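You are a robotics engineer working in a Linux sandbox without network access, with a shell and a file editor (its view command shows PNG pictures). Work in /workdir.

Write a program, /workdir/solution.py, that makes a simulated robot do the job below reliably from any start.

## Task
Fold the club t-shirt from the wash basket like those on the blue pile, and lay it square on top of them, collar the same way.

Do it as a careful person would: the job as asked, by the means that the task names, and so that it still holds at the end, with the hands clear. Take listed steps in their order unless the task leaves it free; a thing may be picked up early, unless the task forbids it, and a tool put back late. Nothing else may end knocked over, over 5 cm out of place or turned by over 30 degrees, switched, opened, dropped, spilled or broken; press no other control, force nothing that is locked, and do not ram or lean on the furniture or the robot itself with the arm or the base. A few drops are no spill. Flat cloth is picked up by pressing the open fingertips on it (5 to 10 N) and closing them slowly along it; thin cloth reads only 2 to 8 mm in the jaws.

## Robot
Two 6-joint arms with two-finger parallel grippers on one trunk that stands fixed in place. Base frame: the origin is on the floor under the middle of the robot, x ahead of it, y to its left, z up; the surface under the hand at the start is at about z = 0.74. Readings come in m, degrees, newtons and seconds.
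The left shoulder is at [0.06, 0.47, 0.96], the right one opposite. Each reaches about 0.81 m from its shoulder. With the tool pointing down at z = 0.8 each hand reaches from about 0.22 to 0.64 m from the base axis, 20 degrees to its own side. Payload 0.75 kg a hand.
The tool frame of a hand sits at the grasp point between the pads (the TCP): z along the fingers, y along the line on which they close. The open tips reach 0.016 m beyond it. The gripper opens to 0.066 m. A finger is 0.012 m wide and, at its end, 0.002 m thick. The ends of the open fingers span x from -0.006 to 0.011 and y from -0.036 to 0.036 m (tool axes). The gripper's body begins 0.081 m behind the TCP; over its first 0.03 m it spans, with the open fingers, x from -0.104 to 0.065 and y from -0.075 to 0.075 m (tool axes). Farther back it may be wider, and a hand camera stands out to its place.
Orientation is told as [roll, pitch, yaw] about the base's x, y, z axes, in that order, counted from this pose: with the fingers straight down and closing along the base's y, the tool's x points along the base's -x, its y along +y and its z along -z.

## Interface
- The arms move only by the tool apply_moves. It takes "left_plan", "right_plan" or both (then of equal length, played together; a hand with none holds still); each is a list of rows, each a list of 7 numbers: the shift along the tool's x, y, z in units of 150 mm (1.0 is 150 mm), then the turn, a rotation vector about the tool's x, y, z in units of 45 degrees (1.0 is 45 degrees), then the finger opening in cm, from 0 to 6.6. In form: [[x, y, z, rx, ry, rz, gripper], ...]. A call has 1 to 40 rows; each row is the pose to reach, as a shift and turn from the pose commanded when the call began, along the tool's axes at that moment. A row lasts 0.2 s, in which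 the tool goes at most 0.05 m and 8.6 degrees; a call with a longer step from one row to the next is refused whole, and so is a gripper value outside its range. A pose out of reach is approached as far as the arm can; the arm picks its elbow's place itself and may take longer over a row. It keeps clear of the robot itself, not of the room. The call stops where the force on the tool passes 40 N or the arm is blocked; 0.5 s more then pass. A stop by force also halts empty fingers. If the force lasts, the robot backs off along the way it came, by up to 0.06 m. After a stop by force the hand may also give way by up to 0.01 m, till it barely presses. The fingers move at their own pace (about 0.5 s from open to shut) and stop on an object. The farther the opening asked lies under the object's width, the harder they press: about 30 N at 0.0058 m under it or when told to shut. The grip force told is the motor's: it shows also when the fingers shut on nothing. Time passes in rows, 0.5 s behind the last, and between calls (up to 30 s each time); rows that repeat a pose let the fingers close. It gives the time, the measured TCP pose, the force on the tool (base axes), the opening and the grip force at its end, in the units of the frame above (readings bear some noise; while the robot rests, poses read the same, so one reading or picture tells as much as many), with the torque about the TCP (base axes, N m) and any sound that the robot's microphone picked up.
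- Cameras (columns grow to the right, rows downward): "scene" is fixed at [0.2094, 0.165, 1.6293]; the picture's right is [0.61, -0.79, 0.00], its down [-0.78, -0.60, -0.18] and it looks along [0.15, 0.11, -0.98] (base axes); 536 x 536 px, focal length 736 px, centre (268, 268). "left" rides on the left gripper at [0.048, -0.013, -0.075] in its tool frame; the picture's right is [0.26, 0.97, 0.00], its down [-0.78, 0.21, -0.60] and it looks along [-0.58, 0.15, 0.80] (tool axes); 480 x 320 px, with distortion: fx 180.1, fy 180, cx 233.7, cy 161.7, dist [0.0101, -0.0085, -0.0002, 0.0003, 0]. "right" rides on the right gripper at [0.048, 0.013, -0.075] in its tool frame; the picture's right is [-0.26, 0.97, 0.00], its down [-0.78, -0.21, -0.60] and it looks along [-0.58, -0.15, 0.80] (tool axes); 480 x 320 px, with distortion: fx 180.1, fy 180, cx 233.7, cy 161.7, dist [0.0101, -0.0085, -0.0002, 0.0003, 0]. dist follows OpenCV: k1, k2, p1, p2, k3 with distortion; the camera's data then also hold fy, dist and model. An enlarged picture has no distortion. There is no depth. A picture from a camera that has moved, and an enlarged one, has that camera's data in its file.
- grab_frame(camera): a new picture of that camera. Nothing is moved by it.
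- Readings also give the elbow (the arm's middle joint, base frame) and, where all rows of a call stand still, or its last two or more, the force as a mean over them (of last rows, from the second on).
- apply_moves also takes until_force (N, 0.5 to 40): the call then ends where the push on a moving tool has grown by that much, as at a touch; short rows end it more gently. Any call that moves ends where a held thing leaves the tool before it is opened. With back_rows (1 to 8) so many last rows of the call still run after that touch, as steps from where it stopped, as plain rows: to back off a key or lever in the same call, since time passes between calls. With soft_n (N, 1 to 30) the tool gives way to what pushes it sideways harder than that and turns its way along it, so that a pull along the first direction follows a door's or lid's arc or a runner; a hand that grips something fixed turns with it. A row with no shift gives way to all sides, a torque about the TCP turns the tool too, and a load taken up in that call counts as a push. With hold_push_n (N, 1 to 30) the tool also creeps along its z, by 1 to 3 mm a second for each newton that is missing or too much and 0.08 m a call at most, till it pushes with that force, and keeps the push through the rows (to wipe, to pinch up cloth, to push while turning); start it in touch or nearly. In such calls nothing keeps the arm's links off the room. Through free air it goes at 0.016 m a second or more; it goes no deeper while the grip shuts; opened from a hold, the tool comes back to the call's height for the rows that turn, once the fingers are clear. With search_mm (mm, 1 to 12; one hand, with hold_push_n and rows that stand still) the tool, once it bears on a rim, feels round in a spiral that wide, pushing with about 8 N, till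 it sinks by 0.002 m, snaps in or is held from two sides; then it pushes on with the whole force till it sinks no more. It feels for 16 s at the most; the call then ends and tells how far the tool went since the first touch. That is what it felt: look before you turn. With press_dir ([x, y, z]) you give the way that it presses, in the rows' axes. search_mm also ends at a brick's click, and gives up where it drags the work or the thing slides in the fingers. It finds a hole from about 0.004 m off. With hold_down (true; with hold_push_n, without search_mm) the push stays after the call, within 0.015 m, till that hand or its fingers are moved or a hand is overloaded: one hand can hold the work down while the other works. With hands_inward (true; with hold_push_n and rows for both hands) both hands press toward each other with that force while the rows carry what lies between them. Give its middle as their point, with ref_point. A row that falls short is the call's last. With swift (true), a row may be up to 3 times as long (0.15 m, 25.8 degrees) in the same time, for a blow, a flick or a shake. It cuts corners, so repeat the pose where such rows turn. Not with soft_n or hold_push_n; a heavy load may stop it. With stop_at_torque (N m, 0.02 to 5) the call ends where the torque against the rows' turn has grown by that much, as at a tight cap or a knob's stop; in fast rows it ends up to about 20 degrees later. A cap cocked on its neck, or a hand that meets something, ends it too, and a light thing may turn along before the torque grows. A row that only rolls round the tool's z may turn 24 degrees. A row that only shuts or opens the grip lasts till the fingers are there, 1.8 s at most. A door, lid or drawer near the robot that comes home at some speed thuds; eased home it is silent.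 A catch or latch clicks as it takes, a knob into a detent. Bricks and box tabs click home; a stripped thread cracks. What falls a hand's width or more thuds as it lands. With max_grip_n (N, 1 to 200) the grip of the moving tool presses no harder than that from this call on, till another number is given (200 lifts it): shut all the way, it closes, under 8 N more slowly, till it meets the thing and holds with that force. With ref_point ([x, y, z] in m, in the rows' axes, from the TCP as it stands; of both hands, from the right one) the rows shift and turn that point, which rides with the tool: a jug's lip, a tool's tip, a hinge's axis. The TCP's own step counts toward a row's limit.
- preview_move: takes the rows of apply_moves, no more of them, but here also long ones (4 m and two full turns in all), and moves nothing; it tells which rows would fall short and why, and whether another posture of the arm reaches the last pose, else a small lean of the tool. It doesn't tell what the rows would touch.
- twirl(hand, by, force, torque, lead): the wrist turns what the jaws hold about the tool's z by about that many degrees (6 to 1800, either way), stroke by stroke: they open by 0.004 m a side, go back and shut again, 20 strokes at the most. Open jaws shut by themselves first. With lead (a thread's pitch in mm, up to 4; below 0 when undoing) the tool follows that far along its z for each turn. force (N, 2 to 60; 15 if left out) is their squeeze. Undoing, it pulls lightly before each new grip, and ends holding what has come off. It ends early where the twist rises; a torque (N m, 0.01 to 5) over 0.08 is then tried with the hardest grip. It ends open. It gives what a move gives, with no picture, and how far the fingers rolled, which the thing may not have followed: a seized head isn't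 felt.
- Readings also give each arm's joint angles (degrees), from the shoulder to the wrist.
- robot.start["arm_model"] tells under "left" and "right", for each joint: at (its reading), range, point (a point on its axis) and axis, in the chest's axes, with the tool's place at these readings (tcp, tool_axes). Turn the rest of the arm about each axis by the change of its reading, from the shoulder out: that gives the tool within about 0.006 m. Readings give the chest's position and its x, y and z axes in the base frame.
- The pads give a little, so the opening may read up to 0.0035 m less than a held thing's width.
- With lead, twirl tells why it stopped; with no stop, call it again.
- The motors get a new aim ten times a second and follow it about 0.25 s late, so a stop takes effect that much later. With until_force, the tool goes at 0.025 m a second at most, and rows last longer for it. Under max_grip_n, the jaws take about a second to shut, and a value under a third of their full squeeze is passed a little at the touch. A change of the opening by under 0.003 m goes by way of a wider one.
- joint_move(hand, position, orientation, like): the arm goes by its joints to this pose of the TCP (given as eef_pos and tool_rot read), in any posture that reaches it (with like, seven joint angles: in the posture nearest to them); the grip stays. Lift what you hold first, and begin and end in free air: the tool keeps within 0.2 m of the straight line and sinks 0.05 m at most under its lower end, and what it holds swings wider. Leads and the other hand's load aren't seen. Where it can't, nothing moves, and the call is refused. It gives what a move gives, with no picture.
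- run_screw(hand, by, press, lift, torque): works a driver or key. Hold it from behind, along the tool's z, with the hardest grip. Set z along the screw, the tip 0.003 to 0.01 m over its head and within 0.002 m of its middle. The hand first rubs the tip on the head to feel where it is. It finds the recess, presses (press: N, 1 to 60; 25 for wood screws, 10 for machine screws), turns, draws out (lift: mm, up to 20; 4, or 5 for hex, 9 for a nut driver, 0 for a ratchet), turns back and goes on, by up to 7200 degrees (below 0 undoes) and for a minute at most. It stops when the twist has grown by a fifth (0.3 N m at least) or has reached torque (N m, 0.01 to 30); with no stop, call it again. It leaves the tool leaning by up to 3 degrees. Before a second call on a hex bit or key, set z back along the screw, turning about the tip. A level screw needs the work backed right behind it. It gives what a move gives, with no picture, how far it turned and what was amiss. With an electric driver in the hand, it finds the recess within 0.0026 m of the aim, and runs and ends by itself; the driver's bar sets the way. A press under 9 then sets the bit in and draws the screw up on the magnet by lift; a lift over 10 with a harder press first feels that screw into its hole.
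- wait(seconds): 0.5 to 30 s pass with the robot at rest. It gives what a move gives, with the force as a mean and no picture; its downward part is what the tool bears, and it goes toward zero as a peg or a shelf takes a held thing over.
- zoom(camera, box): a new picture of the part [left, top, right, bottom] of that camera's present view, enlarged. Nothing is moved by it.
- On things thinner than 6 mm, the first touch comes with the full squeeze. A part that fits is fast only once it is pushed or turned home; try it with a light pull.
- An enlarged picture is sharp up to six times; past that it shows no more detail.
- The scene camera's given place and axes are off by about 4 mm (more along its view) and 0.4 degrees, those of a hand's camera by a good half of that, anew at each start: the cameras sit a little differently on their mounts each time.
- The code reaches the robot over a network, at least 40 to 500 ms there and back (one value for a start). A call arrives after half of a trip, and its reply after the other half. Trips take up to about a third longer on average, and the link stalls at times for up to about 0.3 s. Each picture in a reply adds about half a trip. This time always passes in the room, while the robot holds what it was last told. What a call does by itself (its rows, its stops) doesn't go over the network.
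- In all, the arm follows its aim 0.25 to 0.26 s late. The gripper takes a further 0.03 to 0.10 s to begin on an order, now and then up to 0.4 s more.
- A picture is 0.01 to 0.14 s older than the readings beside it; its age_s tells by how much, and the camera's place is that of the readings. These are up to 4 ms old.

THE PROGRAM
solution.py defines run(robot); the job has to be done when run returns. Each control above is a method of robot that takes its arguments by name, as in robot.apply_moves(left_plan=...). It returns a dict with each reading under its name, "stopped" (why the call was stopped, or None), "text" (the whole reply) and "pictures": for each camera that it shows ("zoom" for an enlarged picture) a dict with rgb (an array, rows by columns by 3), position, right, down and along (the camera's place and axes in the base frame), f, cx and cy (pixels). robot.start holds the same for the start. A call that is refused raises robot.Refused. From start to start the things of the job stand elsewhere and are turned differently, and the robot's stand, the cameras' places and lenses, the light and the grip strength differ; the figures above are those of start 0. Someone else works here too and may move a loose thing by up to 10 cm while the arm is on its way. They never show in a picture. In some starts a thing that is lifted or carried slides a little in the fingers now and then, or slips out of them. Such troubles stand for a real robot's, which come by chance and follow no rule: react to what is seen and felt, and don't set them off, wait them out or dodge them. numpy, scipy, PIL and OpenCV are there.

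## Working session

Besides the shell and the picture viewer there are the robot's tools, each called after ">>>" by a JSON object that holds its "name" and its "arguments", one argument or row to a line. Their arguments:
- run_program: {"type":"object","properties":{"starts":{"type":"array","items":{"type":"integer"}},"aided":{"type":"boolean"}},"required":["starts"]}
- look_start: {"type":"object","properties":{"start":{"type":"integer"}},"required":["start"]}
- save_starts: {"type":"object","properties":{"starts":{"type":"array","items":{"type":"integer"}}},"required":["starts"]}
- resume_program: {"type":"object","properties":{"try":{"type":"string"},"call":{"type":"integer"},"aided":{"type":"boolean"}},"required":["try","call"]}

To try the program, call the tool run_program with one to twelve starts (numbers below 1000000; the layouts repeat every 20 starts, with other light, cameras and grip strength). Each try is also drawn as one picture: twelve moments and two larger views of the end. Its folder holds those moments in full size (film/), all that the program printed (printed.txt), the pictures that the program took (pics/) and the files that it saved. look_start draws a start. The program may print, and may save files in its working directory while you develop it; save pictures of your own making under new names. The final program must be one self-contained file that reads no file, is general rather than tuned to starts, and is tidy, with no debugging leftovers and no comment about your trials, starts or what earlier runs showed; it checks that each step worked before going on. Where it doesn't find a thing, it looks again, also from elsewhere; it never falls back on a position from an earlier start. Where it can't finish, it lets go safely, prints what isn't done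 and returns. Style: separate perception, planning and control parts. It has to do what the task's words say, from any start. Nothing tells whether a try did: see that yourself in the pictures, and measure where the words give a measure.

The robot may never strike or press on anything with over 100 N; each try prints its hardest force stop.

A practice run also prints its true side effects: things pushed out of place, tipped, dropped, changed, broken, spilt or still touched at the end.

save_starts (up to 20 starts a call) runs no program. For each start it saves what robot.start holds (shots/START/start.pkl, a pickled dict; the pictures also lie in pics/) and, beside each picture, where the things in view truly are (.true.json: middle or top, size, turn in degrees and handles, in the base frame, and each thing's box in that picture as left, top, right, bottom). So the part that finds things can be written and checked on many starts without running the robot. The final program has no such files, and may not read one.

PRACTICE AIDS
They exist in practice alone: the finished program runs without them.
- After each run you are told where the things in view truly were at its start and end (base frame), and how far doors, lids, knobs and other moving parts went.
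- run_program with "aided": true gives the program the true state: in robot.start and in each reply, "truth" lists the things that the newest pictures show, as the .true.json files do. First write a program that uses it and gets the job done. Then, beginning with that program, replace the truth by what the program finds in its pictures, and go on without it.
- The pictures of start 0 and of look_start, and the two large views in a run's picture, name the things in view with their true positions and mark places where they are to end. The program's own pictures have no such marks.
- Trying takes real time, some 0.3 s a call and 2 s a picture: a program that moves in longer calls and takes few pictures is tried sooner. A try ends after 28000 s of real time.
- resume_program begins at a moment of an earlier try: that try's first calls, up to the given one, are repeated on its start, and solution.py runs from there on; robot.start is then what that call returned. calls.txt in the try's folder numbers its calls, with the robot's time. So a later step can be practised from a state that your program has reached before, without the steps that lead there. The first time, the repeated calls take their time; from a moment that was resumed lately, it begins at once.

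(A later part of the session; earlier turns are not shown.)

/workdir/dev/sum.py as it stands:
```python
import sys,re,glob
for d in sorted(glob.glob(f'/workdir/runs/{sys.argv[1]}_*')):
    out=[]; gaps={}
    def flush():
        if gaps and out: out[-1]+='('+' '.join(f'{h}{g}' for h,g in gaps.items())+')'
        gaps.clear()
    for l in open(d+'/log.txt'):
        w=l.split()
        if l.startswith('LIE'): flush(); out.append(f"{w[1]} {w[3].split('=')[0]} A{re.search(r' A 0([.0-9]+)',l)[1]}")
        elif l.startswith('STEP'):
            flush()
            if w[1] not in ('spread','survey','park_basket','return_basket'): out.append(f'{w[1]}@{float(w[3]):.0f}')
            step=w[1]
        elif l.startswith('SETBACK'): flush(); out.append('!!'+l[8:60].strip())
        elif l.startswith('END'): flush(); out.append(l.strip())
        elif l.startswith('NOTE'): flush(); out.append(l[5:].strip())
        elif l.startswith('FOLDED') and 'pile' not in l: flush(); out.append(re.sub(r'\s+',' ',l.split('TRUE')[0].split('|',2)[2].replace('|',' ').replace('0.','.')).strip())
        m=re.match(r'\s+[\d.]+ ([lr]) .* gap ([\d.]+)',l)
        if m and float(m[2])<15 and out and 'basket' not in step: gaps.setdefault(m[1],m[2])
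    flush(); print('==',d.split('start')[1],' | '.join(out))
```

```bash
cd /workdir; python3 dev/sum.py 069 | cut -c1-2600
```

```text
== 400 DRAG -0.29 A.041(r3.6) | ENDS 0.17 A.052(r4.2 l3.9) | DRAG 0.51 A.061(r3.1) | ENDS 0.33 A.056(r7.5 l3.4) | SIDE+1 1.00 A.091(r3.4 l3.4) | SIDE-1 1.00 A.123(r3.1 l3.1) | SIDE+1 1.08 A.125(r3.4 l3.1) | FOLD 1.06 A.128(r3.4 l4.2) | halve@279 | L .435 W .177 b .003 d .006 em [-4 0] 3 wr .0 | fine(l5.2 r7.0) | stage@300 | L .255 W .180 b .007 d .007 em [-2 -2] 1 wr .0 | fine | stage@324 | L .241 W .181 b .008 d .008 em [8 2] 4 wr .0 | fine | fetch_pile@330 | push err [2 8] 0.3 | push err [1 9] -0.3 | stack@381 | rel [281  -6] 0.1(l3.6 r4.4) | inspect@404 | L .215 W .185 b .005 d .011 em [ 8 -1] -0 wr .0 | on pile [2. 2.] | fine | return_pile@409 | push err [-6  5] -2.0 | push err [1 5] -0.8 | push err [1 7] 0.2 | inspect@477 | L .220 W .189 b .002 d .005 em [5 0] -1 wr .0 | on pile [ 2. -1.] | fine | tidy_up@484 | END 521.5 []
== 401 DRAG -0.31 A.046(r3.6) | ENDS 0.30 A.058(r6.1 l3.7) | SIDE+1 1.06 A.102(r3.2 l3.4) | SIDE-1 0.90 A.118(r3.9 l3.2) | SIDE+1 1.07 A.134(r6.0 l4.4) | FOLD 1.04 A.133(r4.1 l5.3) | halve@217 | L .442 W .174 b .003 d .010 em [-5 3] -1 wr .0 | fine(l5.8 r7.5) | stage@238 | L .256 W .177 b .004 d .005 em [-5 4] 1 wr .0 | fine | stage@260 | L .246 W .176 b .004 d .006 em [4 1] -3 wr .0 | fine | fetch_pile@266 | push err [1 2] 2.0 | push err [-9 -1] 1.5 | push err [ 3 -5] -0.6 | stack@335 | rel [263   8] 0.4(l8.5 r6.6) | inspect@360 | L .220 W .182 b .008 d .007 em [8 4] 0 wr .0 | on pile [4. 5.] | fine | return_pile@366 | push err [-6  9] -3.3 | push err [10 -6] -0.4 | push err [2 4] -2.4 | inspect@432 | L .228 W .176 b .005 d .010 em [ 5 -6] -2 wr .0 | on pile [ 4. -5.] | fine | tidy_up@438 | END 474.2 []
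== 402 DRAG -0.32 A.041(r3.4) | ENDS 0.36 A.066(r6.5 l7.1) | DRAG 0.47 A.061(r1.9) | ENDS 0.43 A.061(r4.7 l2.5) | SIDE-1 0.77 A.088(r7.7 l2.8) | SIDE-1 0.79 A.116(r3.7 l3.4) | SIDE-1 0.62 A.118(r7.4 l4.7) | SIDE+1 0.77 A.118(r3.1 l4.0) | SIDE-1 0.96 A.114(r4.7 l4.3) | SIDE+1 1.03 A.121(r3.4 l4.0) | SIDE-1 0.98 A.118(r4.7 l4.3) | SIDE+1 1.01 A.126(r3.1 l4.0) | FOLD 1.00 A.123(r3.1 l4.0) | halve@513 | L .437 W .183 b .008 d .007 em [-6 -1] -2 wr .0 | fine(l4.7 r6.5) | stage@544 | L .246 W .190 b .014 d .008 em [-8 -1] -4 wr .1 | fine | stage@574 | L .239 W .188 b .013 d .018 em [ 6 -4] -3 wr .0 | not square 0.9 | fetch_pile@582 | push err [-18   9] 12.3 | push err [1 2] 2.5 | !!stopped in row 2 (right hand): the force on the tool | fetch_pile@677 | push err [11  1] 1.9 | stack@709 | rel [240 -10] -3.1(l5.0 r6.2) | inspect@738 | L .218 W .192 b .006 d .005 em [3 1] -1 wr .2 | on pile [-0. -9.] | fine | return_pile@746 | push err [ -6 -12] -0.4 | push err [ 21 -14] 6.9 | push err [-20 -10] -5.5 | push err [-18   3] -1.1 | inspect@864 | L .226 W .188 b .006 d .006 em [-1 -4] -5 wr .5 | on pile [ 3. -4.] | fine | tidy_up@875 | END 921.6 []
== 403 DRAG -0.31 A.041(r3.9) | SIDE+1 0.56 A.061(r3.4 l5.8) | SIDE+1 0.94 A.101(r3.7 l4.6) | SIDE-1 0.96 A.113(r6.6 l3.9) | SIDE+1 1.05 A.130(r3.6 l4.1) | FOLD 1.05 A.129(r3.7 l4.3) | halve@240 | L .443 W .176 b .002 d .012 em [-4 1] -1 wr .0 | fine(l6.6 r7.0) | stage@267 | L .245 W .179 b .014 d .005 em [-4 -2] 0 wr .0 | fine | stage@296 | L .227 W .175 b .007 d .010 em [14 -4] 3 wr .0 | wrong length 0.9 | fetch_pile@304 | push err [ 5 12] 4.3 | push err [-3 10] -1.0 | push err [14 15] -1.6 | stack@391 | rel [254  -3] 2.3(l3.7 r9.2) | inspect@419 | L .203 W .185 b .009 d .010 em [14 9] -0 wr .0 | on pile [-12.   2.] | fine | return_pile@426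 | push err [9 6] 4.7 | push err [26 17] 3.7 | push err [-4 13] -1.5 | push err [0 9] -3.1 | inspect@530 | L .223 W .178 b .004 d .013 em [ 3 -7] 1 wr .0 | on pile [ 9. -4.] | fine | tidy_up@539 | END 564.1 []
== 404 DRAG -0.30 A.048(r3.4) | ENDS 0.23 A.052(r6.9 l4.8) | DRAG 0.32 A.062(r0.6) | !!a pinch came up empty(r0.0) | DRAG 0.31 A.061(r0.0) | !!a pinch came up empty(r0.0) | DRAG 0.32 A.062(r3.6) | ENDS 0.17 A.049(r7.3 l4.1) | SIDE-1 0.80 A.078(r4.1 l3.6) | DRAG 0.19 A.048(r4.6) | ENDS 0.28 A.051(r4.5 l4.1) | DRAG 0.51 A.057(r1.3) | ENDS 0.49 A.057(r4.1 l3.8) | SIDE-1 0.77 A.079(r7.3 l4.1) | DRAG 0.12 A.048(r3.4) | ENDS 0.22 A.051(r7.4 l3.2) | DRAG 0.11 A.049(r2.2) | ENDS 0.46 A.074(r6.4 l4.8) | SIDE-1 0.81 A.091(r2.2 l4.3) | DRAG -0.22 A.062(r3.6) | ENDS 0.45 A.066(r5.0 l4.3) | SIDE-1 0.79 A.082(r4.1 l3.8) | SIDE+1 0.93 A.120(r3.4 l3.1) | SIDE-1 0.73 A.128(r3.4 l4.8) | SIDE+1 0.96 A.124(r3.6 l4.1) | FOLD 1.05 A.128(r3.9 l3.6) | halve@682 | L .432 W .179 b .007 d .018 em [-3 7] 4 wr .0 | not square 0.9(l6.3 r6.9) | stage@705 | L .247 W .188 b .005 d .007 em [-1 4] 1 wr .1 | fine | stage@728 | L .227 W .185 b .004 d .012 em [16 -1] -1 wr .0 | wrong length 0.8, collar off the end 0.8 | fetch_pile@734 | push err [20 16] -5.2 | push err [-1  2] -1.6 | push err [ 5 -7] -0.7 | stack@808 | rel [244   7] 1.2(l7.8 r4.9) | inspect@831 | L .213 W .178 b .004 d .009 em [16 1] -1 wr .0 | on pile [1. 4.] | fine | return_pile@836 | push err [ 5 11] 1.1 | push err [ 1 -2] -6.7 | push err [-1  8] -3.7 | push err [10 10] -1.5 | inspect@922 | L .225 W .190 b .003 d .007 em [8 0] -2 wr .0 | on pile [ 9. -7.] | fine | tidy_up@929 | END 964.1 []
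== 405 DRAG -0.28 A.037(r4.2) | ENDS 0.52 A.071(r4.6 l4.4) | ENDS 0.64 A.062(r4.4 l3.1) | SIDE+1 1.05 A.091(r3.0 l3.3) | SIDE-1 0.68 A.126(r3.4 l4.5) | SIDE+1 1.07 A.125(r4.3 l5.1) | FOLD 1.04 A.132(r3.9 l5.0) | halve@226 | L .437 W .173 b .004 d .007 em [-2 2] 1 wr .0 | fine(l6.8 r6.4) | stage@246 | L .256 W .178 b .009 d .006 em [-3 3] 1 wr .0 | fine | stage@270 | L .245 W .178 b .004 d .013 em [5 3] 6 wr .0 | fine | fetch_pile@276 | push err [-5  8] 6.2 | push err [-2 -1] -0.0 | push err [10  0] -1.2 | stack@349 | rel [277   8] 1.5(l6.6 r7.2) | inspect@373 | L .220 W .180 b .009 d .010 em [3 6] 4 wr .0 | on pile [-2.  3.] | fine | return_pile@378 | push err [-3 -4] 2.5 | push err [21 -4] 2.8 | push err [-4 15] -1.3 | inspect@446 | L .225 W .186 b .002 d .010 em [0 1] 5 wr .0 | on pile [0. 0.] | fine | tidy_up@452 | END 474.8 []
== 406 DRAG -0.27 A.045(r5.1) | ENDS 0.28 A.058(r3.2 l3.2) | SIDE+1 0.96 A.101(r2.9 l2.9) | SIDE-1 1.00 A.121(r3.5 l4.2) | SIDE+1 1.09 A.128(r3.8 l4.5) | FOLD 1.07 A.129(r2.9 l4.2) | halve@234 | L .433 W .165 b .005 d .006 em [-1 5] -0 wr .0 | wrong width 0.9(l6.1 r6.1) | stage@262 | L .251 W .172 b .014 d .008 em [-3 6] -2 wr .0 | fine | stage@289 | L .241 W .171 b .017 d .016 em [5 5] -3 wr .0 | sticking out 0.9, not square 0.8 | stage@307 | L .239 W .171 b .016 d .016 em [6 7] 2 wr .0 | sticking out 0.8, not square 0.8 | fetch_pile@315 | push err [ 5 10] -1.7 | push err [ 5 -6] -1.0 | push err [ 19 -12] -1.8 | stack@404 | rel [240  19] 3.0(l7.4 r7.0) | inspect@430 | L .218 W .217 b .018 d .011 em [20 16] 12 wr .0 | on pile [ 9. 12.] | wrong width 1.4, collar off the middle 0.8, askew 1.1, sticking out 1.2 | start_over@437(r1.9) | return_pile@466 | push err [-10   2] -11.4 | push err [-21 -14] -12.8 | push err [ 7 10] -2.2 | push err [11 13]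 -0.4 | DRAG -0.37 A.033(r3.8) | ENDS -0.48 A.051(r2.6 l7.0) | DRAG 0.58 A.076(r3.8) | ENDS -0.06 A.064(r3.8 l3.8) | SIDE-1 0.44 A.099(r1.9 l3.8) | DRAG 0.57 A.094(r5.8) | ENDS 0.45 A.064(r2.6 l4.5) | DRAG 0.89 A.096(r3.8) | ENDS 0.18 A.048(r4.2 l4.5) | DRAG 0.57 A.054(r2.2) | ENDS 0.42 A.064(r3.8 l3.2) | SIDE-1 0.85 A.085(r3.2 l4.5) | SIDE+1 0.49 A.102(r4.8 l4.5) | SIDE-1 0.81 A.112(r3.5 l4.2) | SIDE+1 0.90 A.115(r3.2 l2.2) | SIDE-1 0.88 A.119(r2.9 l4.5) | SIDE+1 1.08 A.122(r5.1 l3.2) | SIDE-1 0.98 A.122(r3.2 l3.8) | SIDE+1 1.07 A.126(r4.8 l4.5) | FOLD 1.07 A.126(r3.8 l4.2) | halve@1173 | L .436 W .172 b .007 d .009 em [-3 0] -0 wr .0 | fine(l3.8 r6.1) | stage@1200 | L .247 W .182 b .007 d .006 em [-4 -1] -0 wr .0 | fine | stage@1227 | L .233 W .181 b .006 d .013 em [ 9 -4] 0 wr .2 | fine | fetch_pile@1235 | push err [5 9] 1.1 | push err [15 -6] -4.9 | push err [ 23 -15] -6.7 | push err [-2  2] -1.7 | push err [ -4 -16] 2.7 | stack@1370 | rel [255  -7] -5.8(l3.2 r4.2) | inspect@1394 | L .212 W .179 b .006 d .011 em [14 -1] 1 wr .0 | on pile [-3.  1.] | fine | return_pile@1401 | push err [ 5 -7] 2.6 | push err [25 -5] 8.0 | push err [-10   2] -4.1 | push err [-31   7] -0.1 | push err [-4  7] 3.5 | push err [-3 10] -1.4 | inspect@1562 | L .222 W .186 b .002 d .012 em [ 7 -1] -1 wr .0 | on pile [ 4. -2.] | fine | tidy_up@1571 | !!the basket is not in sight | !![ 0.57 -0.83  0.78] is out of reach | END 1655.4 []
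== 407 DRAG -0.28 A.042(r3.9) | ENDS 0.18 A.051(r6.9 l7.4) | DRAG 0.61 A.057(r2.3) | ENDS 0.34 A.066(r2.3 l3.9) | SIDE+1 0.87 A.085(r3.9 l3.2) | DRAG 0.39 A.089(r3.7) | ENDS 0.51 A.049(r4.6 l4.6) | ENDS 1.01 A.105(r3.9 l3.9) | SIDE-1 0.92 A.093(r2.3 l3.5) | SIDE+1 0.82 A.109(r3.0 l3.0) | FOLD 1.07 A.132(r4.4 l3.2) | halve@340 | L .433 W .177 b .007 d .011 em [-2 5] 2 wr .0 | fine(l3.9 r6.9) | stage@366 | L .250 W .188 b .006 d .007 em [-5 2] 1 wr .0 | fine | stage@388 | L .233 W .188 b .003 d .010 em [11 0] -5 wr .0 | fine | fetch_pile@394 | push err [ 9 -1] -3.8 | push err [11  2] -1.9 | push err [5 2] -0.9 | push err [ 1 -1] 0.2 | stack@490 | rel [265   2] -0.2(l4.6 r8.3) | inspect@510 | L .216 W .178 b .006 d .009 em [ 6 -2] -2 wr .0 | on pile [-1. -9.] | fine | return_pile@515 | push err [-4 -5] -4.2 | push err [-20  -2] -8.1 | push err [4 0] -3.0 | push err [ 17 -15] -0.6 | inspect@603 | L .218 W .188 b .009 d .006 em [ 4 -2] -1 wr .0 | on pile [ 1. -4.] | fine | tidy_up@610 | END 631.5 []
== 408 !!the basket has been moved | !!the basket has been moved | !!the basket is not in sight | !!the basket is not in sight | !!the basket is not in sight | !!the basket is not in sight | !!the basket is not in sight | !!the basket is not in sight | !!the basket is not in sight | !!the basket is not in sight | !!the basket is not in sight | tidy_up@187 | END 186.8 the shirt is not folded on the pile
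== 409 DRAG -0.30 A.048(r6.8) | ENDS 0.42 A.060(r3.8 l4.2) | SIDE+1 1.04 A.093(r3.0 l6.5) | SIDE-1 1.01 A.124(r3.8 l3.8) | SIDE+1 1.08 A.126(r3.4 l4.2) | FOLD 1.08 A.130(r4.2 l5.3) | halve@256 | L .437 W .177 b .004 d .007 em [-1 -4] 2 wr .0 | fine(l7.2 r6.8) | stage@286 | L .249 W .189 b .014 d .005 em [-4 -5] -0 wr .0 | fine | stage@316 | L .236 W .186 b .011 d .013 em [11 -3] 8 wr .0 | askew 0.9 | fetch_pile@324 | push err [-8  9] 10.5 | push err [-12  11] 3.7 | !!stopped in row 2 (right hand): the force on the tool | fetch_pile@415 | push err [19 15] -0.3 | stack@446 | rel [250 -18] -0.3(l6.5 r8.0) | inspect@478 | L .222 W .195 b .007 d .004 em [5 2] 2 wr .0 | on pile [ 2. -7.] | fine | return_pile@486 | push err [ 2 -9] 0.4 | push err [42  4] 5.9 | push err [-29   6] -0.6 | push err [7 3] 1.4 | push err [-5  7] 0.4 | inspect@634 | L .228 W .188 b .006 d .013 em [ 3 -5] 0 wr .0 | on pile [ 5. -5.] | fine | tidy_up@643 | END 687.5 []
== 410 DRAG -0.30 A.046(r4.8) | ENDS 0.33 A.054(r5.3 l7.5) | DRAG 0.25 A.051(r3.1) | ENDS 0.38 A.063(r7.7 l4.4) | SIDE+1 0.90 A.105(r3.6 l7.5) | SIDE-1 1.00 A.115(r3.7 l4.9) | SIDE+1 1.07 A.130(r4.3 l4.3) | FOLD 1.01 A.128(r3.7 l3.6) | halve@283 | L .434 W .180 b .007 d .006 em [-3 6] 1 wr .0 | fine(l7.7 r7.0) | stage@309 | L .262 W .188 b .005 d .005 em [-2 6] 1 wr .0 | fine | stage@332 | L .246 W .188 b .004 d .010 em [10 5] 2 wr .0 | fine | fetch_pile@339 | push err [28  5] -5.8 | push err [5 6] -1.4 | push err [12  5] -2.6 | stack@413 | rel [264  -2] 0.2(l6.8 r7.5) | inspect@444 | L .225 W .184 b .004 d .009 em [16 6] 0 wr .0 | on pile [18.  6.] | fine | return_pile@450 | push err [ 3 10] 0.4 | push err [-29  -3] -9.6 | push err [-4  9] -2.7 | inspect@521 | L .238 W .192 b .004 d .007 em [9 2] -0 wr .0 | on pile [21.  5.] | fine | tidy_up@528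 | END 564.5 []
== 411 DRAG -0.35 A.041(r3.5) | ENDS 0.24 A.053(r4.3 l6.5) | DRAG 0.40 A.094(r2.2) | ENDS 0.21 A.051(r4.3 l5.4) | SIDE+1 0.89 A.088(r3.5 l6.7) | SIDE-1 0.73 A.112(r3.0 l4.1) | SIDE+1 1.08 A.131(r3.2 l3.2) | FOLD 1.07 A.131(r3.8 l4.9) | halve@310 | L .437 W .173 b .004 d .012 em [-3 3] -0 wr .0 | fine(l5.1 r6.7) | stage@338 | L .241 W .180 b .006 d .005 em [-3 4] 0 wr .0 | fine | stage@366 | L .225 W .175 b .006 d .008 em [16 12] 5 wr .0 | wrong length 0.9, collar off the middle 0.8, collar off the end 0.8 | fetch_pile@374 | push err [ 2 20] 1.7 | push err [-5 -4] -0.5 | push err [  6 -10] -1.3 | stack@463 | rel [247  12] 0.6(l6.2 r4.3) | inspect@494 | L .202 W .181 b .006 d .006 em [13 2] 0 wr .0 | on pile [-10.   6.] | fine | return_pile@501 | push err [1 3] 2.4 | push err [22  7] 0.9 | push err [ 3 18] -2.6 | push err [3 5] -0.7 | inspect@608 | L .218 W .177 b .007 d .011 em [ 5 -2] -2 wr .1 | on pile [-1. -2.] | fine | tidy_up@618 | END 658.8 []
```

```bash
cd /workdir; head -50 runs/069_start408/log.txt | cut -c1-220; ls runs/069_start408/pics | grep png | head -20
```

```text
STEP survey at 0
ANCHOR left 0.8 None [-2.  0. -6.] 0.9486823227208657
ANCHOR right 1.7 None [ -1.  -1. -11.] 1.4422123994529115
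  4.5 l [0.25 0.6  1.07] e[ 0  5 -5] F[2 1 0] tilt 0 gap 36.0 q[-35 -23 112   0  92  -6] t1
  4.5 r [ 0.311 -0.535  1.466] e[ 9  3 -3] F[ 0  1 -3] tilt 65 gap 66.0 q[-12 -12  30  -2  98 163] t1
basket 0.21 Place(xy=array([ 0.453, -0.143]), yaw=20)
  5.9 r [ 0.272 -0.619  1.466] e[ 5  0 -2] F[-1  2 -4] tilt 65 gap 66.0 q[-34 -12  30  -1  98 163] t1
  8.1 r [ 0.304 -0.556  1.466] e[ 5 -1 -2] F[0 0 1] tilt 65 gap 66.0 q[-18 -13  31  -1  98 163] t1
register [ 0.4  0.1 -0.1] own [-0.2 -0.2  0.3] {'near': (136, 0.0, 0.001), 'far': (75, 0.0, 0.001)} [ 0.001  0.    -0.003]
  10.8 r [ 0.309 -0.4    1.466] e[ 7  1 -4] F[0 0 1] tilt 65 gap 66.0 q[ 15 -14  32   0  97 163] t1
register [-0.3 -0.1 -0.1] own [-0.   0.3 -0. ] {'near': (110, 0.0, 0.001), 'far': (201, -0.0, 0.002)} [ 0.001  0.    -0.002]
FOLDED |pile [ 0.378 -0.636] 1.3|L 0.224 W 0.179 b 0.002 d 0.011|em [0 1] 0 wr 0.0 
PILE 
Table(near=0.180001713713761, left=-0.02127932848748833)
STEP park_basket at 10.8
  16.1 r [ 0.347 -0.182  0.912] e[ 1 -3 -1] F[0 0 2] tilt 0 gap 50.0 q[ 45  15 100   0  66 -64] t2
  17.2 r [ 0.347 -0.182  0.842] e[ 0 -3  0] F[1 1 1] tilt 0 gap 50.0 q[ 45  21 105   0  54 -65] t1
basket 0.26 Place(xy=array([ 0.527, -0.117]), yaw=18)
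SETBACK the basket has been moved 
  18.2 r [ 0.347 -0.182  0.852] e[ -3  -6 -11] F[ 1  1 -1] tilt 0 gap 50.0 q[ 45  21 105   0  56 -65] t1
  19.8 r [ 0.347 -0.182  0.972] e[ -3  -5 -18] F[ 0  0 -1] tilt 0 gap 50.0 q[ 45  12  95   0  76 -65] t1
STEP park_basket at 19.8
  23.1 r [ 0.109 -0.275  1.459] e[ 0  4 -3] F[ 1 -1 -1] tilt 61 gap 66.0 q[ 80 -19  32  -3 106 143] t2
register [-0.5 -0.1 -0.4] own [-0.6  0.2  0.1] {'near': (146, 0.0, 0.001), 'left': (57, 0.0, 0.018), 'far': (142, -0.0, 0.001)} [-0.003  0.006  0.013]
basket 0.46 Place(xy=array([0.436, 0.131]), yaw=20)
  26.8 l [0.33  0.092 0.912] e[ -7   1 -11] F[-2  1 -1] tilt 0 gap 50.0 q[ 55  26  85   0  71 -15] t1
  27.8 l [0.33  0.092 0.842] e[-5 -2 -5] F[ 0 -1  1] tilt 0 gap 50.0 q[ 55  31  89   0  61 -15] t1
basket 0.53 Place(xy=array([0.438, 0.118]), yaw=20)
SETBACK the basket has been moved 
  28.9 l [0.33  0.092 0.852] e[ -7   2 -16] F[0 0 0] tilt 0 gap 50.0 q[ 55  31  89   0  62 -15] t1
  30.5 l [0.33  0.092 0.972] e[ -5  -1 -21] F[ 0  0 -1] tilt 0 gap 50.0 q[ 55  24  77   0  81 -15] t1
STEP park_basket at 30.5
  32.7 l [0.25 0.6  1.07] e[ 2 -1 -5] F[1 1 1] tilt 0 gap 36.0 q[-34 -24 113   0  92  -5] t1
register [-0.5 -0.1 -0.4] own [-0.6  0.1  0.1] {'near': (148, 0.0, 0.001), 'left': (57, 0.001, 0.018), 'far': (161, -0.0, 0.001)} [-0.003  0.006  0.014]
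basket 0.46 Place(xy=array([0.437, 0.129]), yaw=18)
  36.4 l [0.33  0.094 0.912] e[-9  3 -9] F[-2  2  0] tilt 0 gap 50.0 q[ 55  25  86   0  71 -17] t1
  37.4 l [0.33  0.094 0.842] e[-5  1 -3] F[ 1 -1  1] tilt 0 gap 50.0 q[ 55  30  90   0  60 -17] t1
basket 0.51 Place(xy=array([0.439, 0.119]), yaw=18)
  39.7 l [0.335 0.092 0.785] e[-6  2 -7] F[-1  1  1] tilt 0 gap 2.6 q[ 54  37  91   0  53 -18] t8
  41.3 l [ 0.352 -0.001  0.785] e[-3  8 -7] F[-3  4  4] tilt 0 gap 2.6 q[ 58  53  60   0  69 -31] t10
  43.1 l [ 0.352 -0.001  0.905] e[ -3   9 -24] F[ 0  1 -1] tilt 0 gap 34.6 q[ 58  46  52   0  85 -32] t10
STEP park_basket at 43.1
  45.7 l [0.25 0.6  1.07] e[-1 -2  3] F[1 0 0] tilt 0 gap 35.6 q[-34 -24 112   0  93  -5] t3
  48.1 r [ 0.091 -0.272  1.459] e[-2  3 -3] F[0 0 1] tilt 61 gap 66.0 q[ 84 -18  32  -3 107 148] t1
  50.3 r [ 0.126 -0.277  1.465] e[ 0  3 -4] F[ 0  1 -2] tilt 63 gap 66.0 q[ 70 -18  32   1 105 136] t1
  53.0 r [ 0.216 -0.263  1.466] e[ 0  1 -2] F[0 0 2] tilt 65 gap 66.0 q[ 53 -14  32   1  97 162] t1
  55.8 r [ 0.309 -0.4    1.466] e[ 3  1 -5] F[0 0 3] tilt 65 gap 66.0 q[ 16 -14  34   0  96 163] t1
register [-0.4 -0.1 -0.2] own [-0.1  0.4 -0. ] {'near': (119, -0.0, 0.001), 'far': (204, -0.0, 0.001)} [ 0.001  0.    -0.002]
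basket 0.06 Place(xy=array([0.382, 0.162]), yaw=-8)
  58.3 r [ 0.304 -0.556  1.466] e[ 3  1 -5] F[0 0 1] tilt 65 gap 66.0 q[-18 -15  34  -1  96 163] t1
000_left.png
000_right.png
000_scene.png
004_scene.png
007_right.png
010_right.png
014_right.png
015_zoom.png
019_scene.png
025_right.png
028_scene.png
034_right.png
037_scene.png
044_right.png
048_right.png
051_right.png
054_right.png
058_right.png
061_right.png
065_right.png
```

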